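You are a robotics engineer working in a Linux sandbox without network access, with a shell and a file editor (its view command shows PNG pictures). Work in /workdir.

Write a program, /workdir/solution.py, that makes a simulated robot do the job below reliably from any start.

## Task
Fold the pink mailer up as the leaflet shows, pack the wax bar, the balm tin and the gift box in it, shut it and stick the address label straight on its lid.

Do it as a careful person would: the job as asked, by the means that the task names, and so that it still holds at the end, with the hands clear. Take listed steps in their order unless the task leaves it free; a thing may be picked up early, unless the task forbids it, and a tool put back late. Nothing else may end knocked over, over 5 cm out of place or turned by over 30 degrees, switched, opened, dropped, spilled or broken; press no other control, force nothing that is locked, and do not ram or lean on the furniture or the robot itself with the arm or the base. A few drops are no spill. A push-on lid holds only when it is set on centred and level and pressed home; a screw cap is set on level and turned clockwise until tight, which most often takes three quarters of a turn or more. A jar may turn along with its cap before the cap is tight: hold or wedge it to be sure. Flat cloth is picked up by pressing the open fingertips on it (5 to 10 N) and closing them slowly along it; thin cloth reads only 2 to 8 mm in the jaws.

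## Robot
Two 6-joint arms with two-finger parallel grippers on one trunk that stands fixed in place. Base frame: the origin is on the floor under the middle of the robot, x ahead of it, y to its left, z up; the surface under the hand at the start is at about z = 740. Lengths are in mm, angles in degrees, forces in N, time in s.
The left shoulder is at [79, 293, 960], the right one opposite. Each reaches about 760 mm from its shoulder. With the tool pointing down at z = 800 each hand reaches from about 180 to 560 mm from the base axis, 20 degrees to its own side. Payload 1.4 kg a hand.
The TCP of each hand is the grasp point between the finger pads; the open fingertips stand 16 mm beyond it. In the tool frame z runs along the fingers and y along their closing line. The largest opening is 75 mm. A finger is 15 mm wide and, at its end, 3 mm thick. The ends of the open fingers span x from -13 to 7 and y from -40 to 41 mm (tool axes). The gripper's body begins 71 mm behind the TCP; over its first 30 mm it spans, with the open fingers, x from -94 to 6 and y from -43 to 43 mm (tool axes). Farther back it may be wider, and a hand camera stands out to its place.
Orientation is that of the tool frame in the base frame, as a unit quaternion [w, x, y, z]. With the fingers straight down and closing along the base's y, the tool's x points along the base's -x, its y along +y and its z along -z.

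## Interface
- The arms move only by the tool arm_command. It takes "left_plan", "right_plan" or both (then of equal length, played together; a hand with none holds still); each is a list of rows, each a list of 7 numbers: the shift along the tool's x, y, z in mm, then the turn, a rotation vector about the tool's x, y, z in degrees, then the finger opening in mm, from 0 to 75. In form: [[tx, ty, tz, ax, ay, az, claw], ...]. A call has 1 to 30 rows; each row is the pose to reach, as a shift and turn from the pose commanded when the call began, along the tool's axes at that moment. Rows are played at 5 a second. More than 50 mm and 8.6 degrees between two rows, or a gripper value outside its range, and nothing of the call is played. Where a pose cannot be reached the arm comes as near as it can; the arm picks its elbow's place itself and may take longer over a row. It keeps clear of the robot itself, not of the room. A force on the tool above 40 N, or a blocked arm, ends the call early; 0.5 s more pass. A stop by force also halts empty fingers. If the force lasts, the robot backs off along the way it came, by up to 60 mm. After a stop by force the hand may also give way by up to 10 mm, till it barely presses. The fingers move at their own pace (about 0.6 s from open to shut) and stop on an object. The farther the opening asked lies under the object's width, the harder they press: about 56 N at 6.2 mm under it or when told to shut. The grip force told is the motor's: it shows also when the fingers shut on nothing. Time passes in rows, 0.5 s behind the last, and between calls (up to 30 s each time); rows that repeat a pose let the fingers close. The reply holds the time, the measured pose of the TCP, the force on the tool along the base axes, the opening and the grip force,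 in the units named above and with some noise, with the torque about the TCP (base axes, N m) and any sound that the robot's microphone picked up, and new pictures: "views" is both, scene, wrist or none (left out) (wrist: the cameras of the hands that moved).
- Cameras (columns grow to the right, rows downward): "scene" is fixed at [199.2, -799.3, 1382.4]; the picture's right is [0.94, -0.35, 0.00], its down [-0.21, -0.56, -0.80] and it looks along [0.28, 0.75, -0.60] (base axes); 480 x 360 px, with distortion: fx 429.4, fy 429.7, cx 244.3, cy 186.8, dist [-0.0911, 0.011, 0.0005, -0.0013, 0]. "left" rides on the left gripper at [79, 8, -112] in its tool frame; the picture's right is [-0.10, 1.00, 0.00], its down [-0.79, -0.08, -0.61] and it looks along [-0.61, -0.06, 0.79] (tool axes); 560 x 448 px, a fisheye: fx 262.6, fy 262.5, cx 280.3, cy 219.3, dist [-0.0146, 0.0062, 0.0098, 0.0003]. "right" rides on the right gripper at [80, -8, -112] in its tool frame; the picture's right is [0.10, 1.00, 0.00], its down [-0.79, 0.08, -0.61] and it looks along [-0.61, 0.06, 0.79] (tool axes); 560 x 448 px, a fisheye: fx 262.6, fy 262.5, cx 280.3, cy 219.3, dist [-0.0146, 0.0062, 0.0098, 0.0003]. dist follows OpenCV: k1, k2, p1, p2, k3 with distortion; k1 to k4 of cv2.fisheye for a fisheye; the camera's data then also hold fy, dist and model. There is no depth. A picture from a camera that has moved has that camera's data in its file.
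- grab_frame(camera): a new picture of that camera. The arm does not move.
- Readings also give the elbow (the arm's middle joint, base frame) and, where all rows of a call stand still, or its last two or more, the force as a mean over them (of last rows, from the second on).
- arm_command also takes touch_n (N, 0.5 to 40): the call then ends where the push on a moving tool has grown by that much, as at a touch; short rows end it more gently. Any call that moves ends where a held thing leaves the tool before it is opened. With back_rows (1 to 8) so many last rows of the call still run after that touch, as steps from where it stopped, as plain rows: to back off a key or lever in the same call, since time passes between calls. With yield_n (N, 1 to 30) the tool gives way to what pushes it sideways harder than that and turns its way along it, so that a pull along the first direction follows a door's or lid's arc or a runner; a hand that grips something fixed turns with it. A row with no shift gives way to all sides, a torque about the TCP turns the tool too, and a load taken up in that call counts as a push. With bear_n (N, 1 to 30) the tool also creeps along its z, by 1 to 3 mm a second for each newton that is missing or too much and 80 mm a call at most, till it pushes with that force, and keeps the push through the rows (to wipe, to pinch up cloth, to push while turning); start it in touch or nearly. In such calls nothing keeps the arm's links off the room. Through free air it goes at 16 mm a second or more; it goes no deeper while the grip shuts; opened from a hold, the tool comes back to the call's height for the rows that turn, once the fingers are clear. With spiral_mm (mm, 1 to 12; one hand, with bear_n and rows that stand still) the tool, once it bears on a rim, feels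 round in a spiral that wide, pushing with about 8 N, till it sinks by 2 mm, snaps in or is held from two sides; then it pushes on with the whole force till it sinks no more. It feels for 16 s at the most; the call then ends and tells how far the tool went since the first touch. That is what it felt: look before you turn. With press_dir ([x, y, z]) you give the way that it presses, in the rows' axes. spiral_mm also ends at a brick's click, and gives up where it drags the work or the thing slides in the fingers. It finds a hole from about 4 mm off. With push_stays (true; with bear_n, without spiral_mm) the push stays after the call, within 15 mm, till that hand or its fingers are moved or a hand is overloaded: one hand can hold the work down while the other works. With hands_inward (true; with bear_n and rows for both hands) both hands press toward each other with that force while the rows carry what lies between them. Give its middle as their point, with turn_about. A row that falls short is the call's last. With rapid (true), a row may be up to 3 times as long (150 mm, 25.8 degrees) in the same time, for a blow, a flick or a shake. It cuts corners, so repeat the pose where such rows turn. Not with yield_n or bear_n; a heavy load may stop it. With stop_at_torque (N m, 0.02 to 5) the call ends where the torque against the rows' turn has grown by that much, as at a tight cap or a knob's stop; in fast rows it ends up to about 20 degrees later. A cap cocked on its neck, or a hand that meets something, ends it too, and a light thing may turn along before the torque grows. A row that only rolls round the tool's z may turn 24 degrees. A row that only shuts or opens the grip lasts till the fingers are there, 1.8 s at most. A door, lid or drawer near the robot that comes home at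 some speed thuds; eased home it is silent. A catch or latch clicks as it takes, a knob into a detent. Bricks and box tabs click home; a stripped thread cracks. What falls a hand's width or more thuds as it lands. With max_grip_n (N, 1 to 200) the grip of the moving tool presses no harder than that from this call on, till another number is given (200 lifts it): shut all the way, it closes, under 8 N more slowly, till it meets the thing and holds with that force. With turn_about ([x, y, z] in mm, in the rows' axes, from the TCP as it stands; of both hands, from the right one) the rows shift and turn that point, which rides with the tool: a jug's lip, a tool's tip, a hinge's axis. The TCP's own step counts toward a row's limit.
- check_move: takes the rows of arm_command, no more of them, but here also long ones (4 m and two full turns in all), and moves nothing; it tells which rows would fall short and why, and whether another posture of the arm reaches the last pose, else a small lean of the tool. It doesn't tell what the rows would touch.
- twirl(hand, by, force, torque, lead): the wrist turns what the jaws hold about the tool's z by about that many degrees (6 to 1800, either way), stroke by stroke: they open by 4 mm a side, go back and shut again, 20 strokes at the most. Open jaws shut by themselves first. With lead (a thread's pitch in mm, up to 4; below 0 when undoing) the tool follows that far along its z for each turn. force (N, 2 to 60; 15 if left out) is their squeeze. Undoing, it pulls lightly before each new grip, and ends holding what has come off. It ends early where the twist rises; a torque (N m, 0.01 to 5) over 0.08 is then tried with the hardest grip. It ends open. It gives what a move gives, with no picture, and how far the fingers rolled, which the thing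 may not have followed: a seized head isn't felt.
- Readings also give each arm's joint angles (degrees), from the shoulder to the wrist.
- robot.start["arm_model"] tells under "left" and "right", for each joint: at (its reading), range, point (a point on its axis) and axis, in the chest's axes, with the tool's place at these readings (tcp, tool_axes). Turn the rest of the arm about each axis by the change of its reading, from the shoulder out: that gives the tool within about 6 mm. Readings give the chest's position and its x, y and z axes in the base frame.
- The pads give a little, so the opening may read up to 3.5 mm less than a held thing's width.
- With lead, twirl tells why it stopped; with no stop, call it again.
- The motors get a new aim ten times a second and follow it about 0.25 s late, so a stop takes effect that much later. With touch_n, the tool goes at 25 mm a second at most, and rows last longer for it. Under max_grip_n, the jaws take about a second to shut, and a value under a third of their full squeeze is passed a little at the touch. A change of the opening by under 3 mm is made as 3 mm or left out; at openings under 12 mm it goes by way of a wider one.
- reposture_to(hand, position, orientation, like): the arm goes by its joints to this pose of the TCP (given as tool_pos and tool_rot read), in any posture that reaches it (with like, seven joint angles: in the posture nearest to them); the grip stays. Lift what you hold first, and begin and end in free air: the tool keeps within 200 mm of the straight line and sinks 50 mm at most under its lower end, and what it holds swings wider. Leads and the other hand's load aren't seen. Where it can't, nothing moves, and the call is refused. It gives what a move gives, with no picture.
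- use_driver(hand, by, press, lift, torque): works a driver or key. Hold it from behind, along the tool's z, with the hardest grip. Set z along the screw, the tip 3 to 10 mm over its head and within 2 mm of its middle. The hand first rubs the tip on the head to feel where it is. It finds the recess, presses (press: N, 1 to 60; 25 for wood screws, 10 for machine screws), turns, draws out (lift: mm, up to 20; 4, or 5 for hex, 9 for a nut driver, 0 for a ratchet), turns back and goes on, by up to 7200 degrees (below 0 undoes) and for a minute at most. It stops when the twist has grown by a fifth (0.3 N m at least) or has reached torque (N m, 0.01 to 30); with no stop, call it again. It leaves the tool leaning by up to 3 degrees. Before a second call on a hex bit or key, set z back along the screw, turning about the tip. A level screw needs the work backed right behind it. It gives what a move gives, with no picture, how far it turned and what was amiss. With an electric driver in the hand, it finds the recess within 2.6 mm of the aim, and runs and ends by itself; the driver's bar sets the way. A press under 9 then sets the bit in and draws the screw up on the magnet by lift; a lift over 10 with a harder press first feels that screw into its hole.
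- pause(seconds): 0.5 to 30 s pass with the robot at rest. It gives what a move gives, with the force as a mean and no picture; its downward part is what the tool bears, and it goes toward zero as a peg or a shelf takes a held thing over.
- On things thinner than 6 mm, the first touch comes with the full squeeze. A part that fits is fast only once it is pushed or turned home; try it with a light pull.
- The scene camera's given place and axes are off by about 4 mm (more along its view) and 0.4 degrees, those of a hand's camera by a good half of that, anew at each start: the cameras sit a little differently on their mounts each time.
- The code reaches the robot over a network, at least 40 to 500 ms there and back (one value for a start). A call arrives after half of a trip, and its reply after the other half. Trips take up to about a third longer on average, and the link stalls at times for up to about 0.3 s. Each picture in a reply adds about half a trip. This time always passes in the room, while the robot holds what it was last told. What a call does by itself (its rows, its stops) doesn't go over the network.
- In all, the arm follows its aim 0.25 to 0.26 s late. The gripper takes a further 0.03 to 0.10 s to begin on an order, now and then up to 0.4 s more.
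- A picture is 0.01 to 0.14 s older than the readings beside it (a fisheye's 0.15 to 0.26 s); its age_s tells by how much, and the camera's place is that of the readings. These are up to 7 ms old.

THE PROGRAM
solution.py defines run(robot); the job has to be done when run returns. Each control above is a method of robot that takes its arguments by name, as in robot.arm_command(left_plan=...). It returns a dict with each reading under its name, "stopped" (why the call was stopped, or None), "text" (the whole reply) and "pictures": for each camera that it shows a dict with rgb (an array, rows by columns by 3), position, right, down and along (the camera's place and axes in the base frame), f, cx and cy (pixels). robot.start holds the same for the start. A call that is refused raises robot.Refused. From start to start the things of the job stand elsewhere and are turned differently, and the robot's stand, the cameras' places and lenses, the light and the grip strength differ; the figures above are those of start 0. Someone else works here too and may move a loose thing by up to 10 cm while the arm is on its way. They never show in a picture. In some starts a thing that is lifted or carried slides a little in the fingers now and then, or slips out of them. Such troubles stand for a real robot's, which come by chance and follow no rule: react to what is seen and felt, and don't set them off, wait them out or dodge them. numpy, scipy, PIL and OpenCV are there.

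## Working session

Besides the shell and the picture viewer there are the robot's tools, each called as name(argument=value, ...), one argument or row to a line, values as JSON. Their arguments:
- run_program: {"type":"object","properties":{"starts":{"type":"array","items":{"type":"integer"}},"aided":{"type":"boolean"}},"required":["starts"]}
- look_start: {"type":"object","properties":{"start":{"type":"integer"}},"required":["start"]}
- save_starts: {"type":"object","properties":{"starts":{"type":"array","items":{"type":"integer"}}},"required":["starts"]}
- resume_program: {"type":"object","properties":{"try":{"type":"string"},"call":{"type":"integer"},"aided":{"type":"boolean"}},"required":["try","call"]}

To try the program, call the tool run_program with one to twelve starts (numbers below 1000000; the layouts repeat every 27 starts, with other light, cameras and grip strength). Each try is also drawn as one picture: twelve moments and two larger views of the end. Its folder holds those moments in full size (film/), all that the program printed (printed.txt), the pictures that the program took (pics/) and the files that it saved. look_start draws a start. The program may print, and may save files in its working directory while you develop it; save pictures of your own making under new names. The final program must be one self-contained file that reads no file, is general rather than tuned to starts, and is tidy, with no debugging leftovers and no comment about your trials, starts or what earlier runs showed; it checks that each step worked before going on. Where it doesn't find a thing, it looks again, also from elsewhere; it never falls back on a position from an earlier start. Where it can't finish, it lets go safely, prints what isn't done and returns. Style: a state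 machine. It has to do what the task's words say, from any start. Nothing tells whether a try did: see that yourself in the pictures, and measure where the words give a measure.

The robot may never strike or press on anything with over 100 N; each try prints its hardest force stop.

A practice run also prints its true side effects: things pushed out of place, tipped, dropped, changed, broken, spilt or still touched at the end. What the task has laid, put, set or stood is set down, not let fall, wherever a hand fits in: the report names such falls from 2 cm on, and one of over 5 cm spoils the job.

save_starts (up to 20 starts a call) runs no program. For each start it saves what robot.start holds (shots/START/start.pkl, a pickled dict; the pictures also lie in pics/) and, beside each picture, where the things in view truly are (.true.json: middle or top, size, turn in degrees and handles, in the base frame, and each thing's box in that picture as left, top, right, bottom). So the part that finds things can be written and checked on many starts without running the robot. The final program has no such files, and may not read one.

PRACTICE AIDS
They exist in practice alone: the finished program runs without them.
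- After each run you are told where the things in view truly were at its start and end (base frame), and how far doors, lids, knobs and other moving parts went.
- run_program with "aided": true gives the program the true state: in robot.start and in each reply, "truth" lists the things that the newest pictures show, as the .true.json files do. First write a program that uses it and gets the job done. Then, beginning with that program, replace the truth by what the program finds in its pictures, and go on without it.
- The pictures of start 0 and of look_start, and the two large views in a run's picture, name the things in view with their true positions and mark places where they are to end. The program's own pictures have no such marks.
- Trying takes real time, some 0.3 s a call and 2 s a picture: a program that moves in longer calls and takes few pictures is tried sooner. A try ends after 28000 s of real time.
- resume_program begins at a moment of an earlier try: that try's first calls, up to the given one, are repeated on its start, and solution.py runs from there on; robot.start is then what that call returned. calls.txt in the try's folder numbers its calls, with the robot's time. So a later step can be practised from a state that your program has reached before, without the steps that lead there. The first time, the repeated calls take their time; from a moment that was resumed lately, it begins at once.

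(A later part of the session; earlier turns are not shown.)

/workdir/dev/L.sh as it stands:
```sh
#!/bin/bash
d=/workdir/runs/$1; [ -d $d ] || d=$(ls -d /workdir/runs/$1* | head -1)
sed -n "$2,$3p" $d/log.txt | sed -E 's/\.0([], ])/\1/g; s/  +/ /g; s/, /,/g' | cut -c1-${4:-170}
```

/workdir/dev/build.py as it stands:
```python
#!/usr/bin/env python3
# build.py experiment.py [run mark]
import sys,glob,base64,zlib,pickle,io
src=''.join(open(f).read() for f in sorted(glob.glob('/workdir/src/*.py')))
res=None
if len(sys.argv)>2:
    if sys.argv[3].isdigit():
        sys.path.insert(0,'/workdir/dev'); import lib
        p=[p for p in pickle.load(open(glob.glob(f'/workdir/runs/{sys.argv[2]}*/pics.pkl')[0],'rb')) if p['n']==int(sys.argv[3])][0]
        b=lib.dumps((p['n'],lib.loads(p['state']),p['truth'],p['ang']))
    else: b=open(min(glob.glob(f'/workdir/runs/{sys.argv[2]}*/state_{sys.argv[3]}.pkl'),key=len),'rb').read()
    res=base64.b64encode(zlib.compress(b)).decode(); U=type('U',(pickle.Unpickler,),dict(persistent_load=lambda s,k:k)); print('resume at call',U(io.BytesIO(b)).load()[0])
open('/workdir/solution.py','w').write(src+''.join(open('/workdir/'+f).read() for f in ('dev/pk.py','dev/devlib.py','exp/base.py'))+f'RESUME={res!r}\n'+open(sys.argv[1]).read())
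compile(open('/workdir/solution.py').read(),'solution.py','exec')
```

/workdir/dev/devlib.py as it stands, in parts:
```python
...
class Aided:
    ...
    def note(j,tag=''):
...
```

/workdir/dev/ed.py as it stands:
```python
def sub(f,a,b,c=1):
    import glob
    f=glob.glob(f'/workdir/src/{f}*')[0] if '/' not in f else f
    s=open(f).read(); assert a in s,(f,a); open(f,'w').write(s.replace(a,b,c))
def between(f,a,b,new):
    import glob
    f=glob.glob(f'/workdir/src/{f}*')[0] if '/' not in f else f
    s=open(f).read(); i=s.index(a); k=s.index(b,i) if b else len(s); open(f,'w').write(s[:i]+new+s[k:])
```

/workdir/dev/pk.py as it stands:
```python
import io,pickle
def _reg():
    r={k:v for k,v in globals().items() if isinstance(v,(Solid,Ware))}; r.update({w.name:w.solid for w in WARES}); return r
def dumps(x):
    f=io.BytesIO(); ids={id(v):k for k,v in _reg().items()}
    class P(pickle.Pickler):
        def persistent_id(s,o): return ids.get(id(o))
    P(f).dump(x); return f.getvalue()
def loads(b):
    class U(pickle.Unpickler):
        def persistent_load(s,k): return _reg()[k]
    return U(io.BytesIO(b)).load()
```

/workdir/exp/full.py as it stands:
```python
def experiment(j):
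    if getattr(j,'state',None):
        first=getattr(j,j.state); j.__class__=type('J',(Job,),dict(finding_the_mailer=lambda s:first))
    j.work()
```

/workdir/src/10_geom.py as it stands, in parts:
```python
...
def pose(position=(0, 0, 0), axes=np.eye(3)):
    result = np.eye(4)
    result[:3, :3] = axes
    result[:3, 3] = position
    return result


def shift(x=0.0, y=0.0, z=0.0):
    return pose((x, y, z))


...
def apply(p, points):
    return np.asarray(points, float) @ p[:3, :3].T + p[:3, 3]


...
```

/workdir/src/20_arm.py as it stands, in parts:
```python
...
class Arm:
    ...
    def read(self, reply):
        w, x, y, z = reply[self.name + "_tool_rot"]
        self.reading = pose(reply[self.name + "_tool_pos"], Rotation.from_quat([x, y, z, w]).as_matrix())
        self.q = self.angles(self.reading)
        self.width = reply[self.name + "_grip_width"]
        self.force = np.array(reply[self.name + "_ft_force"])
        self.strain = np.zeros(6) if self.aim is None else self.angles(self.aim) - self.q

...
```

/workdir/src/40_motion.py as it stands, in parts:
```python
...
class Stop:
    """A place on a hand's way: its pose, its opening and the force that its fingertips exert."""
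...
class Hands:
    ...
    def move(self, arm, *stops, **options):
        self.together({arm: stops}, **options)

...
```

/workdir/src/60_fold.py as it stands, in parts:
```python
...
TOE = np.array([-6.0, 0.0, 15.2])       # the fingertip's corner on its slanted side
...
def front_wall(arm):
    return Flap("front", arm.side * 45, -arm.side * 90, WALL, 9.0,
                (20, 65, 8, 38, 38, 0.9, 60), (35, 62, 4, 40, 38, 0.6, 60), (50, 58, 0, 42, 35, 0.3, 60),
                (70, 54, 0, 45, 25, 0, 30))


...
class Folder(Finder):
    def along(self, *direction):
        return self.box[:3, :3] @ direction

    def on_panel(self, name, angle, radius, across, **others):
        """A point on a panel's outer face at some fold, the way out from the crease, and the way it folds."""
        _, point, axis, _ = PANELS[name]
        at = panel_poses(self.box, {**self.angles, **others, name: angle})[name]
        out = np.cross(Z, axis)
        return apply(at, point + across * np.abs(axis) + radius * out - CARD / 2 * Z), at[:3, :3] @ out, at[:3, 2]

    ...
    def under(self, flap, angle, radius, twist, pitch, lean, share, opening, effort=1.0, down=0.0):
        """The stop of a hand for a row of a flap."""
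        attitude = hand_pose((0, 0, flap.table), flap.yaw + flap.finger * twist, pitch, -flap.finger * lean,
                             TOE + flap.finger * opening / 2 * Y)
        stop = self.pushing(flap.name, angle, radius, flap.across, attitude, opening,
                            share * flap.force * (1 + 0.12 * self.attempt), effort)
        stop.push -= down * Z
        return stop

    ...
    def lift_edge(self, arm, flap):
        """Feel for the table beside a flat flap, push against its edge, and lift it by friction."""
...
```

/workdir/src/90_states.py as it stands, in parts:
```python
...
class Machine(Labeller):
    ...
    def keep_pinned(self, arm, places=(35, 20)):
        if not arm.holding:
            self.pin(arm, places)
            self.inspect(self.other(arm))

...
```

resume_program(
  try="133_start281",
  call=54,
  aided=true,
)

```text
start 281: the program ran to its end; ended at 132 s after 25 calls; force stops 0; side effects: order box is still touched; order box front is still touched; order box back is still touched; picture: runs/134_start281/film.png
truly, at the start (base frame, mm): pink mailer middle [441.0, -55.0, 741.0], turned -81.0 degrees; wax bar middle [502.0, 283.0, 753.0], turned -89.0 degrees; pink mailer inside top [445.0, -55.0, 743.0], turned -81.0 degrees; balm tin middle [414.0, 278.0, 753.0], turned -78.0 degrees; gift box middle [590.0, 289.0, 753.0], turned -82.0 degrees; address label middle [507.0, -346.0, 815.0], turned -84.0 degrees; pink mailer front wall middle [354.0, -69.0, 741.0], turned to 0.0 degrees (shut 90.0, open 0.0); pink mailer right front ear middle [373.0, -183.0, 741.0], turned to -0.0 degrees (shut 90.0, open 0.0); pink mailer left front ear middle [337.0, 45.0, 741.0], turned to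 -0.0 degrees (shut 90.0, open 0.0); pink mailer right outer wall middle [461.0, -180.0, 741.0], turned to -0.0 degrees (shut 90.0, open 0.0); pink mailer left outer wall middle [421.0, 69.0, 741.0], turned to -0.0 degrees (shut 90.0, open 0.0); pink mailer right wall top middle [467.0, -215.0, 741.0], turned to 0.0 degrees (shut 90.0, open 0.0); pink mailer left wall top middle [416.0, 105.0, 741.0], turned to 0.0 degrees (shut 90.0, open 0.0); pink mailer back wall middle [529.0, -41.0, 741.0], turned to -0.0 degrees (shut 90.0, open 0.0); pink mailer right inner wall middle [472.0, -250.0, 741.0], turned to 0.0 degrees (shut 90.0, open 0.0); pink mailer left inner wall middle [410.0, 139.0, 741.0], turned to 0.0 degrees (shut 90.0, open 0.0)
truly, at the end (base frame, mm): pink mailer middle [442.0, -56.0, 742.0], turned -81.0 degrees; wax bar middle [502.0, 283.0, 753.0], turned -89.0 degrees; pink mailer inside top [446.0, -55.0, 743.0], turned -81.0 degrees; balm tin middle [414.0, 278.0, 753.0], turned -78.0 degrees; gift box middle [590.0, 289.0, 753.0], turned -82.0 degrees; address label middle [507.0, -346.0, 815.0], turned -84.0 degrees; pink mailer back wall middle [530.0, -42.0, 741.0], turned to 0.2 degrees (shut 90.0, open 0.0); pink mailer front wall middle [355.0, -70.0, 749.0], turned to 12.3 degrees (shut 90.0, open 0.0); pink mailer right front ear middle [375.0, -183.0, 749.0], turned to 0.0 degrees (shut 90.0, open 0.0); pink mailer left back ear middle [510.0, 72.0, 742.0], turned to 0.0 degrees (shut 90.0, open 0.0); pink mailer left outer wall middle [422.0, 68.0, 742.0], turned to 0.0 degrees (shut 90.0, open 0.0); pink mailer right outer wall middle [463.0, -180.0, 742.0], turned to 0.0 degrees (shut 90.0, open 0.0); pink mailer left wall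 top middle [416.0, 104.0, 742.0], turned to -0.0 degrees (shut 90.0, open 0.0); pink mailer lid middle [616.0, -27.0, 741.0], turned to 0.0 degrees (shut 90.0, open 0.0); pink mailer left lid wing middle [599.0, 77.0, 742.0], turned to 0.0 degrees (shut 90.0, open 0.0); pink mailer right wall top middle [468.0, -216.0, 742.0], turned to -0.0 degrees (shut 90.0, open 0.0)
truly, parts that move: pink mailer front wall turns from 90 (shut) to 0 (open) degrees: 0 at the start, 0 to 13.1 on the way, 12.3 at the end; pink mailer right front ear turns from 90 (shut) to 0 (open) degrees: -0 at the start, -0 to -0 on the way, 0 at the end; pink mailer left front ear turns from 90 (shut) to 0 (open) degrees: -0 at the start, -0 to -0 on the way, 0 at the end; pink mailer right outer wall turns from 90 (shut) to 0 (open) degrees: -0 at the start, -0 to -0 on the way, 0 at the end; pink mailer left outer wall turns from 90 (shut) to 0 (open) degrees: -0 at the start, -0 to -0 on the way, 0 at the end; pink mailer right wall top turns from 90 (shut) to 0 (open) degrees: 0 at the start, 0 to 0 on the way, -0 at the end; pink mailer left wall top turns from 90 (shut) to 0 (open) degrees: 0 at the start, 0 to 0 on the way, -0 at the end; pink mailer back wall turns from 90 (shut) to 0 (open) degrees: -0 at the start, -0 to 0.2 on the way, 0.2 at the end
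```

```bash
cd /workdir && dev/L.sh 134 1 30 190
```

```text
[59] seen (441,-51,9) [-1.1 3.3 -0.3] sh0.98 
[64] ('toe',0.3,0.5,-0.5) [442,-56,742] 9 0 | l (45,20,1) (-5,-1,-7) F(4,0,24) w61 r (-93,-57,2) (-1,-2,-1) F(-9,0,-1) w60
[65] under [442,-56,741] 9 0 | r (-93,-57,2) (-1,-2,-1) F(-9,-1,-1) w60
compl [ 1.5 5.5 10.6] [[-0.35,0.08,0.93],[-0.56,0.78,-0.28],[-0.75,-0.62,-0.23]]
[66] (1,4,6,0,1) front=0.8 | r (-93,-57,3) (-1,-2,-1) F(-6,1,-1) w60
[67] (2,8,6,1,1) [442,-56,742] 9 0 front=1.6 | r (-93,-57,3) (-1,-2,-1) F(-7,0,-2) w60
[68] (2,12,6,0,2) [442,-56,741] 9 0 front=2.7 | r (-93,-58,4) (-1,-3,-1) F(-7,1,-1) w60
[69] (3,17,6,1,2) [442,-56,742] 9 0 front=3.1 | r (-93,-58,3) (-1,-3,-2) F(-7,0,0) w60
[70] (4,21,6,1,3) front=4.1 | r (-93,-57,4) (-1,-3,-2) F(-7,1,-3) w60
[71] (5,25,6,1,5) front=5.7 | r (-93,-57,5) (0,-3,-1) F(-7,1,0) w60
[72] (5,27,11,0,4) | r (-93,-57,7) (0,-2,-2) F(-7,-1,-2) w60
[73] (5,28,16,1,5) front=6.6 | r (-93,-57,10) (0,-3,-1) F(-7,0,-2) w60
[74] (6,30,20,0,4) [442,-56,741] 9 0 front=5.9 | r (-93,-57,12) (0,-3,-3) F(-8,-1,-2) w60
[75] (6,32,25,0,4) [442,-56,742] 9 0 front=6.6 | r (-94,-57,14) (0,-3,-3) F(-7,-1,-2) w60
[76] (6,33,30,0,6) front=8.1 | r (-95,-57,18) (0,-3,-2) F(-7,-2,0) w60
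[77] (7,35,35,-1,6) front=8.7 | r (-95,-57,20) (1,-3,-2) F(-7,-1,1) w60
[78] (7,35,35,-4,8) front=13.1 | r (-91,-53,23) (4,-3,1) F(-8,1,-2) w60
[79] (7,35,35,-3,7) front=12.3 | r (-92,-49,22) (3,-3,-1) F(-9,0,-2) w60
== mark end 79 t 131.6
real 52.55 cpu 2.01 pics 2
```

```bash
cd /workdir && cat > exp/x.py <<'E'
def experiment(j):
    j.keep_pinned(j.left,(22,35))
    a=j.right; note=j.note
    for groups,twist in (([[0],[1],[2]],2),([[0,1],[2]],2),([[0,1,2]],2),([[0,1,2]],2),([[0,1,2]],1),([[0],[1],[2]],2)):
        f=front_wall(a); rows=f.lifting; f.lifting=[(0,f.length-1,-8,0,6,1,60,1,2)]
        j.note=lambda *a:None
        j.lift_edge(a,f); j.note=note
        for g in groups:
            j.move(a,*[j.under(f,*rows[i]) for i in g],stride=4,twist=twist)
            edge,out,_=j.on_panel('front',0,f.length,f.across)
            t=np.array([out,Z])@(apply(a.tool,TOE+f.finger*a.width/2*Y)-edge)
            j.note((g,twist,*t.round(1).tolist()))
            if t[0]<-25: break
        j.move(a,Stop(a.tool)); j.move(a,pose(j.along(-15,0,0))@a.goal); j.move(a,shift(z=30)@a.goal)
E
python3 dev/build.py exp/x.py 133_start281 raising_the_front_wall
```

```text
resume at call 54
```

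resume_program(
  try="133_start281",
  call=54,
  aided=true,
)

```text
start 281: the program crashed; ended at 112 s after 12 calls; force stops 0; side effects: order box is still touched; order box front is still touched; order box back is still touched; picture: runs/135_start281/film.png
truly, at the start (base frame, mm): pink mailer middle [441.0, -55.0, 741.0], turned -81.0 degrees; wax bar middle [502.0, 283.0, 753.0], turned -89.0 degrees; pink mailer inside top [445.0, -55.0, 743.0], turned -81.0 degrees; balm tin middle [414.0, 278.0, 753.0], turned -78.0 degrees; gift box middle [590.0, 289.0, 753.0], turned -82.0 degrees; address label middle [507.0, -346.0, 815.0], turned -84.0 degrees; pink mailer front wall middle [354.0, -69.0, 741.0], turned to 0.0 degrees (shut 90.0, open 0.0); pink mailer right front ear middle [373.0, -183.0, 741.0], turned to -0.0 degrees (shut 90.0, open 0.0); pink mailer left front ear middle [337.0, 45.0, 741.0], turned to -0.0 degrees (shut 90.0, open 0.0); pink mailer right outer wall middle [461.0, -180.0, 741.0], turned to -0.0 degrees (shut 90.0, open 0.0); pink mailer left outer wall middle [421.0, 69.0, 741.0], turned to -0.0 degrees (shut 90.0, open 0.0); pink mailer right wall top middle [467.0, -215.0, 741.0], turned to 0.0 degrees (shut 90.0, open 0.0); pink mailer left wall top middle [416.0, 105.0, 741.0], turned to 0.0 degrees (shut 90.0, open 0.0); pink mailer back wall middle [529.0, -41.0, 741.0], turned to -0.0 degrees (shut 90.0, open 0.0); pink mailer right inner wall middle [472.0, -250.0, 741.0], turned to 0.0 degrees (shut 90.0, open 0.0); pink mailer left inner wall middle [410.0, 139.0, 741.0], turned to 0.0 degrees (shut 90.0, open 0.0)
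truly, at the end (base frame, mm): pink mailer middle [442.0, -56.0, 742.0], turned -81.0 degrees; wax bar middle [502.0, 283.0, 753.0], turned -89.0 degrees; pink mailer inside top [446.0, -55.0, 743.0], turned -81.0 degrees; balm tin middle [414.0, 278.0, 753.0], turned -78.0 degrees; gift box middle [590.0, 289.0, 753.0], turned -82.0 degrees; address label middle [507.0, -346.0, 815.0], turned -84.0 degrees; pink mailer back wall middle [530.0, -41.0, 741.0], turned to -0.0 degrees (shut 90.0, open 0.0); pink mailer front wall middle [355.0, -70.0, 744.0], turned to 4.7 degrees (shut 90.0, open 0.0); pink mailer right front ear middle [374.0, -183.0, 744.0], turned to 0.0 degrees (shut 90.0, open 0.0); pink mailer left back ear middle [510.0, 72.0, 742.0], turned to 0.0 degrees (shut 90.0, open 0.0); pink mailer left outer wall middle [422.0, 69.0, 742.0], turned to 0.0 degrees (shut 90.0, open 0.0); pink mailer right outer wall middle [462.0, -180.0, 742.0], turned to 0.0 degrees (shut 90.0, open 0.0); pink mailer lid middle [616.0, -27.0, 741.0], turned to 0.0 degrees (shut 90.0, open 0.0); pink mailer left wall top middle [416.0, 104.0, 742.0], turned to 0.0 degrees (shut 90.0, open 0.0); pink mailer right wall top middle [468.0, -215.0, 742.0], turned to -0.0 degrees (shut 90.0, open 0.0); pink mailer left lid wing middle [599.0, 78.0, 742.0], turned to 0.0 degrees (shut 90.0, open 0.0)
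truly, parts that move: pink mailer front wall turns from 90 (shut) to 0 (open) degrees: 0 at the start, 0 to 4.7 on the way, 4.7 at the end; pink mailer right front ear turns from 90 (shut) to 0 (open) degrees: -0 at the start, -0 to -0 on the way, 0 at the end; pink mailer left front ear turns from 90 (shut) to 0 (open) degrees: -0 at the start, -0 to -0 on the way, 0 at the end; pink mailer right outer wall turns from 90 (shut) to 0 (open) degrees: -0 at the start, -0 to -0 on the way, 0 at the end; pink mailer left outer wall turns from 90 (shut) to 0 (open) degrees: -0 at the start, -0 to -0 on the way, 0 at the end; pink mailer right wall top turns from 90 (shut) to 0 (open) degrees: 0 at the start, 0 to 0 on the way, -0 at the end; pink mailer left wall top turns from 90 (shut) to 0 (open) degrees: 0 at the start, 0 to 0 on the way, 0 at the end; pink mailer back wall turns from 90 (shut) to 0 (open) degrees: -0 at the start, -0 to -0 on the way, -0 at the end
Traceback (most recent call last):
  File "solution.py", line 2747, in run
    mark(j,'end'); log('real',time.time()-t0,'cpu',time.process_time(),'pics',len(rec.pics))
    ~~~~^^^^^^^^^
  File "solution.py", line 2727, in mark
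    open(f'state_{name}.pkl','wb').write(dumps((j.robot.n,state_of(j),j.robot.truth,j.robot.ang))); log('== mark',name,j.robot.n,'t',j.reply.get('clock'))
                                         ~~~~~^^^^^^^^^^^^^^^^^^^^^^^^^^^^^^^^^^^^^^^^^^^^^^^^^^^
  File "solution.py", line 2683, in dumps
    P(f).dump(x); return f.getvalue()
    ~~~~~~~~~^^^
_pickle.PicklingError: Can't pickle <class '<run_path>.Job'>: import of module '<run_path>' failed
```

```bash
cd /workdir && dev/L.sh 135 1 30 190
```

```text
[59] seen (441,-51,9) [-1.3 2.9 -0.2] sh0.99 
 File "solution.py",line 2795,in I
 def I(v): return '('+','.join(str(int(round(x))) for x in v)+')'
 File "solution.py",line 2795,in <genexpr>
 def I(v): return '('+','.join(str(int(round(x))) for x in v)+')'
TypeError: type list doesn't define __round__ method

!! CRASH
```

```bash
cd /workdir && sed -i 's/; note=j.note//; /j.note=lambda/d; s/; j.note=note//; s/j.note((g,twist/j.note((g[-1],twist/' exp/x.py && python3 dev/build.py exp/x.py 133_start281 raising_the_front_wall
```

```text
resume at call 54
```

resume_program(
  try="133_start281",
  call=54,
  aided=true,
)

```text
start 281: the program ran to its end; ended at 246 s after 68 calls; force stops 0; side effects: order box is still touched; order box front is still touched; order box back is still touched; picture: runs/136_start281/film.png
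truly, at the start (base frame, mm): pink mailer middle [441.0, -55.0, 741.0], turned -81.0 degrees; wax bar middle [502.0, 283.0, 753.0], turned -89.0 degrees; pink mailer inside top [445.0, -55.0, 743.0], turned -81.0 degrees; balm tin middle [414.0, 278.0, 753.0], turned -78.0 degrees; gift box middle [590.0, 289.0, 753.0], turned -82.0 degrees; address label middle [507.0, -346.0, 815.0], turned -84.0 degrees; pink mailer front wall middle [354.0, -69.0, 741.0], turned to 0.0 degrees (shut 90.0, open 0.0); pink mailer right front ear middle [373.0, -183.0, 741.0], turned to -0.0 degrees (shut 90.0, open 0.0); pink mailer left front ear middle [337.0, 45.0, 741.0], turned to -0.0 degrees (shut 90.0, open 0.0); pink mailer right outer wall middle [461.0, -180.0, 741.0], turned to -0.0 degrees (shut 90.0, open 0.0); pink mailer left outer wall middle [421.0, 69.0, 741.0], turned to -0.0 degrees (shut 90.0, open 0.0); pink mailer right wall top middle [467.0, -215.0, 741.0], turned to 0.0 degrees (shut 90.0, open 0.0); pink mailer left wall top middle [416.0, 105.0, 741.0], turned to 0.0 degrees (shut 90.0, open 0.0); pink mailer back wall middle [529.0, -41.0, 741.0], turned to -0.0 degrees (shut 90.0, open 0.0); pink mailer right inner wall middle [472.0, -250.0, 741.0], turned to 0.0 degrees (shut 90.0, open 0.0); pink mailer left inner wall middle [410.0, 139.0, 741.0], turned to 0.0 degrees (shut 90.0, open 0.0)
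truly, at the end (base frame, mm): pink mailer middle [443.0, -56.0, 741.0], turned -80.0 degrees; wax bar middle [502.0, 283.0, 753.0], turned -89.0 degrees; pink mailer inside top [447.0, -55.0, 743.0], turned -80.0 degrees; balm tin middle [414.0, 278.0, 753.0], turned -78.0 degrees; gift box middle [590.0, 289.0, 753.0], turned -82.0 degrees; address label middle [507.0, -346.0, 815.0], turned -84.0 degrees; pink mailer front wall middle [366.0, -70.0, 765.0], turned to 46.9 degrees (shut 90.0, open 0.0); pink mailer back wall middle [531.0, -40.0, 741.0], turned to -0.0 degrees (shut 90.0, open 0.0); pink mailer right front ear middle [387.0, -183.0, 764.0], turned to -0.0 degrees (shut 90.0, open 0.0); pink mailer left back ear middle [509.0, 73.0, 742.0], turned to 0.0 degrees (shut 90.0, open 0.0); pink mailer left outer wall middle [421.0, 68.0, 742.0], turned to 0.0 degrees (shut 90.0, open 0.0); pink mailer right outer wall middle [465.0, -180.0, 742.0], turned to 0.0 degrees (shut 90.0, open 0.0); pink mailer lid middle [617.0, -25.0, 741.0], turned to 0.0 degrees (shut 90.0, open 0.0); pink mailer left wall top middle [415.0, 103.0, 742.0], turned to -0.0 degrees (shut 90.0, open 0.0); pink mailer right wall top middle [472.0, -215.0, 742.0], turned to -0.0 degrees (shut 90.0, open 0.0); pink mailer left lid wing middle [598.0, 79.0, 742.0], turned to 0.0 degrees (shut 90.0, open 0.0)
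truly, parts that move: pink mailer front wall turns from 90 (shut) to 0 (open) degrees: 0 at the start, 0 to 47.3 on the way, 46.9 at the end; pink mailer right front ear turns from 90 (shut) to 0 (open) degrees: -0 at the start, -0 to -0 on the way, -0 at the end; pink mailer left front ear turns from 90 (shut) to 0 (open) degrees: -0 at the start, -0 to -0 on the way, -0 at the end; pink mailer right outer wall turns from 90 (shut) to 0 (open) degrees: -0 at the start, -0 to -0 on the way, 0 at the end; pink mailer left outer wall turns from 90 (shut) to 0 (open) degrees: -0 at the start, -0 to -0 on the way, 0 at the end; pink mailer right wall top turns from 90 (shut) to 0 (open) degrees: 0 at the start, 0 to 0 on the way, -0 at the end; pink mailer left wall top turns from 90 (shut) to 0 (open) degrees: 0 at the start, 0 to 0 on the way, -0 at the end; pink mailer back wall turns from 90 (shut) to 0 (open) degrees: -0 at the start, -0 to 0.5 on the way, -0 at the end
```

```bash
cd /workdir && dev/L.sh 136 1 50 150 | grep -v under
```

```text
[59] seen (441,-51,9) [-1.2 3. -0.2] sh0.99 
[64] ('toe',0.3,0.6,0.1) [442,-55,741] 9 0 | l (47,19,1) (-3,-2,-7) F(6,-2,23) w61 r (-93,-56,3) (-1,-1,0) F(-10,0,-1) w60
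[66] (0,2,1,4) [442,-56,741] 9 0 front=4.7 | r (-93,-57,4) (0,-2,-2) F(-5,0,-1) w60
[67] (1,2,-1,8) [442,-56,742] 9 0 front=10.3 | r (-95,-55,22) (1,-2,0) F(-7,-2,0) w60
[68] (2,2,-1,8) front=11.7 | r (-93,-49,23) (1,-3,1) F(-9,1,-1) w60
[76] ('toe',0.3,-0.1,0.1) [442,-56,741] 9 0 front=1.2 | r (-92,-56,3) (-1,-1,-1) F(-8,2,0) w60
[79] (1,2,-5,9) [442,-56,742] 9 0 front=14.2 | r (-91,-54,24) (5,-1,2) F(-7,-1,0) w60
[80] (2,2,-4,8) [442,-56,742] 10 0 | r (-91,-47,23) (4,-1,1) F(-8,1,-2) w60
[88] ('toe',0.3,-1,-0.0) [443,-56,741] 10 0 front=2.7 | r (-91,-57,3) (0,-2,-1) F(-9,0,-1) w60
[91] (2,2,-5,11) [443,-56,742] 10 0 front=16 | r (-89,-46,26) (5,0,4) F(-8,1,-1) w60
[99] ('toe',0.4,-1.9,-0.2) [443,-56,741] 10 0 front=4.3 | r (-91,-57,3) (1,-2,-1) F(-9,1,0) w60
[102] (2,2,-14,15) [443,-56,742] 10 0 front=25.6 | r (-81,-46,31) (13,0,9) F(-7,1,-1) w60
[110] ('toe',0.6,-1.8,-0.1) [443,-56,741] 10 0 front=5.9 | r (-91,-56,3) (1,-1,-1) F(-9,1,0) w61
[114] (2,1,-35,29) [443,-56,742] 10 0 front=46.2 | r (-62,-44,47) (33,2,25) F(-5,2,0) w60
[122] ('toe',0.6,-28.5,3.7) [443,-56,741] 10 0 | r (-64,-50,10) (27,5,6) F(-5,0,0) w60
 File "solution.py",line 2844,in experiment
 j.lift_edge(a,f)
 File "solution.py",line 1652,in lift_edge
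 raise Trouble(f"the finger does not bear on the {flap.name}")
<run_path>.Trouble: the finger does not bear on the front

!! CRASH
== mark end 122 t 245.9
real 181.3 cpu 3.61 pics 2
```

```bash
cd /workdir && sed -i 's/for groups,twist in .*/for groups,twist in (([[0,1,2]],2),([[0,1],[2]],2),([[0],[1,2]],2),([[0],[1],[2]],2)):/' exp/x.py && python3 dev/build.py exp/x.py 133_start281 raising_the_front_wall; grep -n "mark raising_the_front_wall " runs/133_start281/log.txt; dev/L.sh 133_start281 1 40 150 | sed -n '/mark raising_the_front/,$p' | head -12
```

```text
resume at call 54
12:== mark raising_the_front_wall 54 t 88.7
== mark raising_the_front_wall 54 t 88.7
[59] seen (440,-51,9) [-1.6 3.6 -0.4] sh0.95 
[64] ('toe',0.4,0.2,0.4) [442,-55,741] 9 0 | l (48,18,1) (-3,-2,-7) F(6,-2,23) w60 r (-93,-56,3) (-1,0,0) F(-10,0,-1) w61
[66] under | r (-31,-49,75) (63,-3,53) F(0,1,0) w60

!! Trouble while raising the front wall: the front has slipped off the finger.
[73] seen (442,-51,9) [-0.6 2.6 -0.1] sh0.94 
== mark raising_the_front_wall+ 73 t 128.7
== mark placing_the_blank+ 75 t 135.1
[78] seen (442,-53,9) [-0.1 0.4 0.1] sh0.95 
 place [440. -26. 0. 18. 18.]
== mark raising_the_front_wall++ 78 t 138.9
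```

resume_program(
  try="133_start281",
  call=54,
  aided=true,
)

```text
start 281: the program ran to its end; ended at 195 s after 49 calls; force stops 0; side effects: order box is still touched; order box front is still touched; order box back is still touched; picture: runs/137_start281/film.png
truly, at the start (base frame, mm): pink mailer middle [441.0, -55.0, 741.0], turned -81.0 degrees; wax bar middle [502.0, 283.0, 753.0], turned -89.0 degrees; pink mailer inside top [445.0, -55.0, 743.0], turned -81.0 degrees; balm tin middle [414.0, 278.0, 753.0], turned -78.0 degrees; gift box middle [590.0, 289.0, 753.0], turned -82.0 degrees; address label middle [507.0, -346.0, 815.0], turned -84.0 degrees; pink mailer front wall middle [354.0, -69.0, 741.0], turned to 0.0 degrees (shut 90.0, open 0.0); pink mailer right front ear middle [373.0, -183.0, 741.0], turned to -0.0 degrees (shut 90.0, open 0.0); pink mailer left front ear middle [337.0, 45.0, 741.0], turned to -0.0 degrees (shut 90.0, open 0.0); pink mailer right outer wall middle [461.0, -180.0, 741.0], turned to -0.0 degrees (shut 90.0, open 0.0); pink mailer left outer wall middle [421.0, 69.0, 741.0], turned to -0.0 degrees (shut 90.0, open 0.0); pink mailer right wall top middle [467.0, -215.0, 741.0], turned to 0.0 degrees (shut 90.0, open 0.0); pink mailer left wall top middle [416.0, 105.0, 741.0], turned to 0.0 degrees (shut 90.0, open 0.0); pink mailer back wall middle [529.0, -41.0, 741.0], turned to -0.0 degrees (shut 90.0, open 0.0); pink mailer right inner wall middle [472.0, -250.0, 741.0], turned to 0.0 degrees (shut 90.0, open 0.0); pink mailer left inner wall middle [410.0, 139.0, 741.0], turned to 0.0 degrees (shut 90.0, open 0.0)
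truly, at the end (base frame, mm): pink mailer middle [443.0, -56.0, 742.0], turned -80.0 degrees; wax bar middle [502.0, 283.0, 753.0], turned -89.0 degrees; pink mailer inside top [447.0, -56.0, 743.0], turned -80.0 degrees; balm tin middle [414.0, 278.0, 753.0], turned -78.0 degrees; gift box middle [590.0, 289.0, 753.0], turned -82.0 degrees; address label middle [507.0, -346.0, 815.0], turned -84.0 degrees; pink mailer back wall middle [531.0, -41.0, 741.0], turned to -0.0 degrees (shut 90.0, open 0.0); pink mailer front wall middle [369.0, -69.0, 768.0], turned to 54.3 degrees (shut 90.0, open 0.0); pink mailer right front ear middle [389.0, -182.0, 767.0], turned to -0.0 degrees (shut 90.0, open 0.0); pink mailer left back ear middle [510.0, 72.0, 742.0], turned to 0.0 degrees (shut 90.0, open 0.0); pink mailer left outer wall middle [421.0, 68.0, 742.0], turned to 0.0 degrees (shut 90.0, open 0.0); pink mailer right outer wall middle [464.0, -180.0, 742.0], turned to 0.0 degrees (shut 90.0, open 0.0); pink mailer left wall top middle [415.0, 103.0, 742.0], turned to -0.0 degrees (shut 90.0, open 0.0); pink mailer lid middle [617.0, -26.0, 742.0], turned to 0.0 degrees (shut 90.0, open 0.0); pink mailer left front ear middle [350.0, 44.0, 767.0], turned to -0.0 degrees (shut 90.0, open 0.0); pink mailer left lid wing middle [599.0, 78.0, 742.0], turned to 0.0 degrees (shut 90.0, open 0.0)
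truly, parts that move: pink mailer front wall turns from 90 (shut) to 0 (open) degrees: 0 at the start, 0 to 71.4 on the way, 54.3 at the end; pink mailer right front ear turns from 90 (shut) to 0 (open) degrees: -0 at the start, -0 to -0 on the way, -0 at the end; pink mailer left front ear turns from 90 (shut) to 0 (open) degrees: -0 at the start, -0 to -0 on the way, -0 at the end; pink mailer right outer wall turns from 90 (shut) to 0 (open) degrees: -0 at the start, -0 to -0 on the way, 0 at the end; pink mailer left outer wall turns from 90 (shut) to 0 (open) degrees: -0 at the start, -0 to -0 on the way, 0 at the end; pink mailer right wall top turns from 90 (shut) to 0 (open) degrees: 0 at the start, 0 to 0 on the way, -0 at the end; pink mailer left wall top turns from 90 (shut) to 0 (open) degrees: 0 at the start, 0 to 0 on the way, -0 at the end; pink mailer back wall turns from 90 (shut) to 0 (open) degrees: -0 at the start, -0 to 0.3 on the way, -0 at the end
```

```bash
cd /workdir && dev/L.sh 137 1 50 150 | grep -v under
```

```text
[59] seen (441,-51,9) [-1.3 2.9 -0.2] sh0.99 
[64] ('toe',0.3,0.4,-0.1) [442,-56,741] 9 0 | l (46,20,1) (-4,-1,-7) F(5,-1,24) w61 r (-93,-56,3) (-1,-1,-1) F(-10,-1,0) w60
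[67] (2,2,-3,8) [442,-56,742] 9 0 front=13.1 | r (-92,-48,23) (2,-2,1) F(-9,1,-1) w60
[75] ('toe',0.8,-0.4,-0.3) front=1.2 | r (-92,-56,3) (0,-1,-1) F(-9,-1,-1) w60
[78] (1,2,-5,10) [442,-56,742] 10 0 front=14.7 | r (-90,-55,25) (5,-1,2) F(-6,0,0) w60
[79] (2,2,-5,11) [443,-56,742] 10 0 front=16.2 | r (-90,-47,26) (5,-1,4) F(-8,0,-1) w60
[87] ('toe',0.5,-1.4,-0.1) [443,-56,741] 10 0 front=4.3 | r (-91,-57,3) (1,-2,0) F(-8,1,-1) w60
[89] (0,2,-2,6) [443,-56,742] 10 0 front=11.2 | r (-90,-55,7) (2,0,0) F(-7,0,-2) w60
[90] (2,2,-33,28) front=44.5 | r (-63,-47,46) (31,0,24) F(-5,2,-2) w60
[98] ('toe',0.5,-3.3,1.0) [443,-56,741] 10 0 front=15.1 | r (-89,-56,4) (3,-1,1) F(-9,0,1) w61
[100] (0,2,-57,23) [443,-56,742] 10 0 front=71.4 | r (-36,-43,30) (56,12,23) F(-1,3,-3) w60
== mark end 103 t 195.2
real 125.14 cpu 3.09 pics 2
```

```bash
cd /workdir && cat src/90_states.py
```

```text
# ---------------------------------------------------------------- the states

ROOM_TO_ROLL = block((-70, 70), (-245, 245), (50, 110))
ROOM_TO_SHUT = block((-70, 100), (-200, 200), (50, 110))
ROOM_TO_PICK = block((-60, 60), (-52, 52), (70, 250))


class Machine(Labeller):
    """Each state does one step of the job, checks it, and gives the next state.

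    A state that raises Trouble is entered again after the hands have made room and looked anew.
    """

    TRIES = 4

    def work(self):
        state, failures = self.finding_the_mailer, Counter()
        while state:
            try:
                self.attempt = failures[state]
                state = state()
                self.reached(state)
            except Exception as trouble:        # also a refused call, or a fit that fails
                log(*traceback.format_exc().splitlines()[-6:] * (not isinstance(trouble, Trouble)))
                if state != self.making_room:
                    self.interrupted = state
                if isinstance(trouble, Slipped):
                    self.left.held, self.right.held = {}, {}
                print(f"Trouble while {self.interrupted.__name__.replace('_', ' ')}: {trouble}.")
                failures[self.interrupted] += 1
                state = self.making_room if failures[self.interrupted] < self.TRIES else self.giving_up

    def back_off(self, arm):
        """Ease off, open the fingers and draw a hand out of the mailer."""
        arm.holding = None
        if apply(arm.tool, TIP)[2] < TABLE_Z + 165 or arm.width < 70:
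            self.let_go(arm, np.clip(arm.width + 12, 36, 75))
            self.move(arm, self.reachable(arm, shift(z=40) @ arm.goal))

    def making_room(self):
        idle = [arm for arm in self.arms if not (arm.holding and arm.width > 0.8) and not arm.held]
        for arm in idle:
            self.back_off(arm)
        if self.interrupted != self.finding_the_mailer:
            self.inspect(*idle, unsure=self.touched)
        return self.interrupted

    def giving_up(self):
        print(f"Not done: {self.interrupted.__name__.replace('_', ' ')}, and the steps after it.")
        for arm in self.arms:
            with suppress(Trouble, self.robot.Refused):
                for _, held in arm.held.values():
                    self.move(arm, shift(z=TRAY_Z - (arm.tool @ held)[2, 3]) @ arm.goal, stride=6)
            with suppress(Trouble, self.robot.Refused):
                self.back_off(arm)
        return None

    def expect(self, name, least, most=180):
        if not least <= self.angles.get(name, 0) <= most:
            raise Trouble(f"the {name} stands at {self.angles.get(name, 0):.0f} degrees")

    def lacks(self, name, least):
        return self.angles.get(name, 0) < least

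    def best_place(self, works=(), room=None, wares=(), yaws=(0,), nearest=0):
        """The handiest place at which the mailer, a room round it and the hands at their stops keep clear of things.

        It leaves room to pack the wares. Also tells whether the present place will do as well.
        """
        boards = mailer_solids(self.box, self.angles)
        taken = {**self.things, **{ware: (ROOM_TO_PICK, pose(self.wares[ware][:3, 3])) for ware in wares}}
        works = [*works, *[(self.left, Stop(self.over_place(ware, inverse(ware.hold), rise, 8), 56))
                           for ware in wares for rise in (0, 90)]]

        def leeway(change, least):
            if change is not changes[0]:
                moved = {name: (solid, change @ at) for name, (solid, at) in boards.items()}
                least = 2 * gap(moved, taken, least / 2 + 1)[0] - 2
                if least < -4 and gap(moved, self.things, 0)[0] < -1:
                    return -60
                if room:
                    least = 2 * gap({"room": (room, change @ self.box)}, self.things, least / 2 + 1)[0] - 2
            for arm, stop in works:
                if least > -20:
                    hand = arm_solids(arm, change @ stop.tool, stop.opening)
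                    least = gap(hand, self.things, gap(hand, PLATFORM, least + 5)[0] - 5)[0]
            return least

        places = np.array([self.box] + [on_table(x, y, yaw) for x in range(350, 471, 10) if x >= nearest
                                        for y in range(-170, 120, 8) for yaw in yaws])
        changes = list(places @ inverse(self.box))
        ease = np.min([[18] * len(places)] + [arm.margin(changes @ stop.tool) + 4 for arm, stop in works], 0) * 1.0
        x, y = places[:, :2, 3].T
        costs = 2 * np.abs(x - 420) + np.abs(y + 10) + 6 * np.abs([heading(place) for place in places])
        best = None
        for i in np.argsort((costs - 30 * ease)[1:]) + 1:
            if best is None or costs[i] - 30 * ease[i] < costs[best] - 30 * ease[best]:
                ease[i] = leeway(changes[i], ease[i])
                best = min(i, best or i, key=lambda k: costs[k] - 30 * ease[k])
        present = leeway(changes[0], ease[0])
        log('   place', np.r_[places[best, :2, 3], heading(places[best]), present, ease[best]].round())
        return places[best], present > min(ease[best], 14) - 4 and x[0] >= nearest - 5

    def place_for(self, arm, flap, **limits):
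        rows = [flap.landing, flap.lifting[1], *flap.rows[:4]]
        return self.best_place([(arm, self.under(flap, *row)) for row in rows], **limits)

    def centre_mailer(self, room, wares=()):
        """Carry the mailer, which the hands hold, to its best place."""
        target, _ = self.best_place(room=room, wares=wares)
        if np.abs(difference(self.box, target) * (1, 1, 0, 0, 0, 4)).max() > 12:
            self.carry(target)

    def shift_mailer(self):
        """Move the open mailer by a side wall, if it is in the way or out of place."""
        self.inspect(*self.arms)
        target, _ = self.best_place(room=ROOM_TO_SHUT, wares=[ware for ware in set(WARES) - self.packed if not self.in_mailer(ware)])
        if np.abs(difference(self.box, target) * (1, 0.7, 0, 0, 0, 3.5)).max() > 14:
            self.take_wall(self.right)
            self.carry(target)
            self.let_go(self.right)
            self.inspect(*self.arms)

    def make_way(self, arm, flap):
        """Bring the blank to where a hand can raise a flap, and pin it with the other hand."""
        other = self.other(arm)
        if arm.holding:
            self.let_go(arm)
            self.inspect(*self.arms)
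        target, will_do = self.place_for(arm, flap, yaws=(0, arm.side * 8, arm.side * 16))
        if not will_do:
            if other.holding:
                self.let_go(other)
            self.slide(self.right, target)
            self.inspect(*self.arms)
        self.keep_pinned(other)

    def keep_pinned(self, arm, places=(35, 20)):
        if not arm.holding:
            self.pin(arm, places)
            self.inspect(self.other(arm))

    def ensure(self, arm, name, least, fold):
        """Make a fold unless it is there, and check it."""
        if self.lacks(name, least):
            fold(arm)
            self.inspect(arm, unsure=[name])
        self.expect(name, least)

    def finding_the_mailer(self):
        self.find_mailer()
        self.calibrate()
        self.table_edge = self.box[0, 3] - 142
        stand, clarity = find_stand([self.sight(arm) for arm in self.arms], self.box)
        log('stand', stand[:2, 3], heading(stand), clarity)
        if clarity > 0.25:
            self.things["leaflet"] = STAND, stand
        return self.finding_the_other_things

    def finding_the_other_things(self):
        self.find_wares(WARES)
        x, y = self.wares[GIFT][:2, 3] - self.wares[TIN][:2, 3]
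        self.things["tray"] = TRAY, on_table(*self.wares[WAX][:2, 3], atan2(y, x))
        self.find_label()
        return self.placing_the_blank

    def placing_the_blank(self):
        """The finger needs some table in front of the blank, so this comes no nearer than it was laid."""
        self.inspect(*self.arms)
        for _ in range(4):
            target, will_do = self.place_for(self.right, front_wall(self.right), nearest=min(self.table_edge + 140, 470))
            if will_do and abs(heading(self.box)) < 12:
                return self.raising_the_front_wall
            self.drag(target)
            self.inspect(*self.arms)
        raise Trouble("the blank does not come along")

    def raising_the_front_wall(self):
        if self.attempt and self.left.holding and self.lacks("front", 5):
            self.let_go(self.left)
            return self.placing_the_blank
        self.keep_pinned(self.left, ((22, 35, 10, 35)[self.attempt], 35))
        self.ensure(self.right, "front", 60, self.raise_front)
        self.let_go(self.left)
        self.inspect(self.left)
        return self.folding_the_right_ears

    def fold_ears(self, arm):
        self.make_way(arm, back_ear(arm))
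        self.ensure(arm, arm.name + " front ear", 58, self.fold_front_ear)
        self.ensure(arm, arm.name + " back ear", 58, self.fold_flat_ear)

    def folding_the_right_ears(self):
        self.fold_ears(self.right)
        return self.folding_the_left_ears

    def folding_the_left_ears(self):
        self.fold_ears(self.left)
        return self.raising_the_left_side

    def fold_side(self, arm):
        if self.lacks(arm.name + " outer", 22):
            self.make_way(arm, side_wall(arm))
        self.ensure(arm, arm.name + " outer", 22, self.raise_side)

    def raising_the_left_side(self):
        self.fold_side(self.left)
        return self.raising_the_right_side

    def raising_the_right_side(self):
        self.fold_side(self.right)
        self.let_go(self.left)
        self.inspect(self.left)
        return self.raising_the_back_wall

    def raising_the_back_wall(self):
        """The hands take turns at the back ears; each turns the wall as far as its wrist goes."""
        arm = self.left if self.right.holding else self.right
        other = self.other(arm)
        if not arm.holding:
            self.take_ear(arm, "back")
        if other.holding:
            self.centre_mailer(ROOM_TO_ROLL)
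            self.let_go(other)
            self.inspect(other)
        angle = self.heave(arm, "back", 88, 7)
        self.inspect(other, unsure=["back"])
        self.expect("back", angle - 15)
        if angle < 20:
            raise Trouble("the back wall does not come up")
        return self.standing_the_walls_upright if arm is self.left and angle > 86 else self.raising_the_back_wall

    def standing_the_walls_upright(self):
        """The side walls fit only while the front and back walls lean out a little."""
        if not self.left.holding:
            return self.raising_the_back_wall
        if not 84 < self.angles["front"] < 89:
            self.take_ear(self.right, "front")
            self.heave(self.right, "front", *((89, 3) if self.lacks("front", 86) else (87, 0)))
            self.let_go(self.right)
            self.inspect(self.right, unsure=["front"])
            self.expect("front", 81, 93)
        self.hold_ears(self.right)
        self.let_go(self.left)
        self.inspect(self.left, unsure=["front", "back", "left outer"])
        return self.leaning_the_lid_back

    def leaning_the_lid_back(self):
        if not self.right.holding:
            return self.raising_the_back_wall
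        if not self.lacks("lid", -12):
            self.lean_lid(self.left)
            self.inspect(self.left, unsure=["lid"])
        self.expect("lid", -45, -12)
        return self.rolling_the_left_wall

    def finish_wall(self, arm):
        """Roll a side wall in and press it till both its tabs click."""
        if arm.name + " inner" not in self.locked:
            if self.clicks < 2:
                self.roll_side(arm)
                self.square_wall(arm)
                self.press_tabs(arm)
            if not self.clicks and not DRY:
                raise Trouble("the tabs do not click home")
            self.lock(*finished_wall(arm))
            self.clicks = 0
        if not arm.holding:
            self.keep_wall(arm)

    def rolling_the_left_wall(self):
        if not self.right.holding and "left inner" not in self.locked:
            return self.raising_the_back_wall
        self.finish_wall(self.left)
        if self.right.holding:
            self.let_go(self.right)
        self.inspect(self.right, unsure=["right outer"])
        return self.rolling_the_right_wall

    def rolling_the_right_wall(self):
        if not self.left.holding:
            self.keep_wall(self.left)
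            self.inspect(self.right)
        self.finish_wall(self.right)
        self.lock("front", "back")
        self.centre_mailer(ROOM_TO_SHUT, WARES)
        for arm, rise in ((self.right, 100), (self.left, 70)):
            if arm.holding:
                self.let_go(arm, rise=rise)
        return self.packing

    def packing(self):
        if self.attempt and not self.left.held:
            self.shift_mailer()
            self.count_contents(self.left)
        ware = next((ware for ware in WARES if ware not in self.packed), None)
        if ware is None:
            return self.folding_the_wings
        if not self.left.held:
            self.find_wares([ware], self.wares[ware][:2, 3])
            self.pick(self.left, ware)
        self.inspect(self.right)
        self.put(self.left, ware)
        self.count_contents(self.left)
        if ware not in self.packed:
            raise Trouble(f"the {ware.name} does not lie in its place")
        return self.packing

    def folding_the_wings(self):
        for arm in self.arms:
            if arm.holding:
                self.let_go(arm)
        self.shift_mailer()
        if any(self.lacks(wing, 50) for wing in WINGS):
            self.turn_wings()
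            self.inspect(*self.arms, unsure=["lid", *WINGS])
        for wing in WINGS:
            self.expect(wing, 50)
        return self.squaring_the_wings

    def squaring_the_wings(self):
        """Creased far enough, the wings spring back to stand square, and then fit between the side walls."""
        peaks = dict.fromkeys(self.arms, 150 + 3 * self.attempt)
        for _ in range(3):
            self.squeeze_wings(peaks)
            self.inspect(*self.arms, unsure=["lid", *WINGS])
            if not any(self.lacks(wing, 84) for wing in WINGS):
                return self.creasing_the_tuck_flap
            peaks = {arm: peak + 3 * self.lacks(arm.name + " wing", 84) for arm, peak in peaks.items()}
        raise Trouble("the wings do not stay square")

    def steady_mailer(self):
        if not self.left.holding:
            self.take_wall(self.left)
            self.inspect(self.right)

    def creasing_the_tuck_flap(self):
        self.steady_mailer()
        if self.lacks("tuck", 50):
            self.crease_tuck(self.right)
            self.inspect(self.right, unsure=["lid", "tuck"])
        self.expect("tuck", 50)
        return self.tucking_the_flap_in

    def tucking_the_flap_in(self):
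        if self.left.holding:
            self.let_go(self.left)
        self.inspect(*self.arms, unsure=["lid", "tuck"])
        self.lock(*WINGS)
        if self.lacks("lid", 66):
            self.pinch_ridge(self.right)
            self.lower_ridge(self.right)
            self.push_home(self.right)
            self.inspect(*self.arms, unsure=["lid", "tuck"])
        self.expect("lid", 66)
        return self.pressing_the_lid_shut

    def pressing_the_lid_shut(self):
        if self.lacks("lid", 66):
            return self.tucking_the_flap_in
        self.ensure(self.right, "lid", 86, self.press_lid)
        return self.taking_the_label

    def taking_the_label(self):
        self.find_label()
        turned = heading(self.box) > 12
        try:
            self.take_label(self.right, -5 if turned else 6)
        except NoRoom:
            if turned:
                raise
            return self.turning_the_mailer
        return self.sticking_the_label_on

    def turning_the_mailer(self):
        """The wrist cannot turn the label far to the right, so the mailer is turned to meet it."""
        self.turn_mailer(20 - heading(self.box))
        self.inspect(*self.arms)
        if heading(self.box) <= 12:
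            raise Trouble("the mailer does not turn")
        return self.pressing_the_lid_shut

    def sticking_the_label_on(self):
        if not self.right.held:
            return self.taking_the_label if self.label_on_lid() is None else self.smoothing_the_label
        self.lay_label(self.right)
        return self.smoothing_the_label

    def smoothing_the_label(self):
        if self.attempt and self.label_on_lid() is None:
            return self.taking_the_label
        self.smooth_label(self.left)
        self.inspect(self.right, self.left)
        offset = self.label_on_lid()
        if offset is None:
            raise Trouble("the label is not on the lid")
        if abs(offset[5]) > 8:
            print(f"Not done: the label sticks {abs(offset[5]):.0f} degrees askew.")
        return self.checking_the_lid

    def checking_the_lid(self):
        self.inspect(*self.arms, unsure=["lid"])
        self.ensure(self.right, "lid", 85, self.press_lid)
        return None
```

```bash
cd /workdir && grep -n "self.attempt" src/*.py | grep -v "^src/90\|^src/50" | cut -c1-170; cat > /tmp/e.py <<'E'
exec(open('dev/ed.py').read())
sub('90','TRIES = 4','TRIES = 5')
sub('90','(22, 35, 10, 35)[self.attempt]','(22, 35, 10)[self.attempt % 3]')
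sub('60','(1 + 0.12 * self.attempt)','(1 + 0.12 * min(self.attempt, 2))')
E
python3 /tmp/e.py; grep -n "TRIES" dev/*.py; sed -i 's/TRIES *= *3/TRIES=4/' dev/devlib.py; python3 dev/build.py exp/full.py
```

```text
src/60_fold.py:140:                            share * flap.force * (1 + 0.12 * self.attempt), effort)
src/70_pack.py:32:        spare, angle = self.roomiest(arm, way, (21, 10), angles, least=2 - 2 * self.attempt)
```

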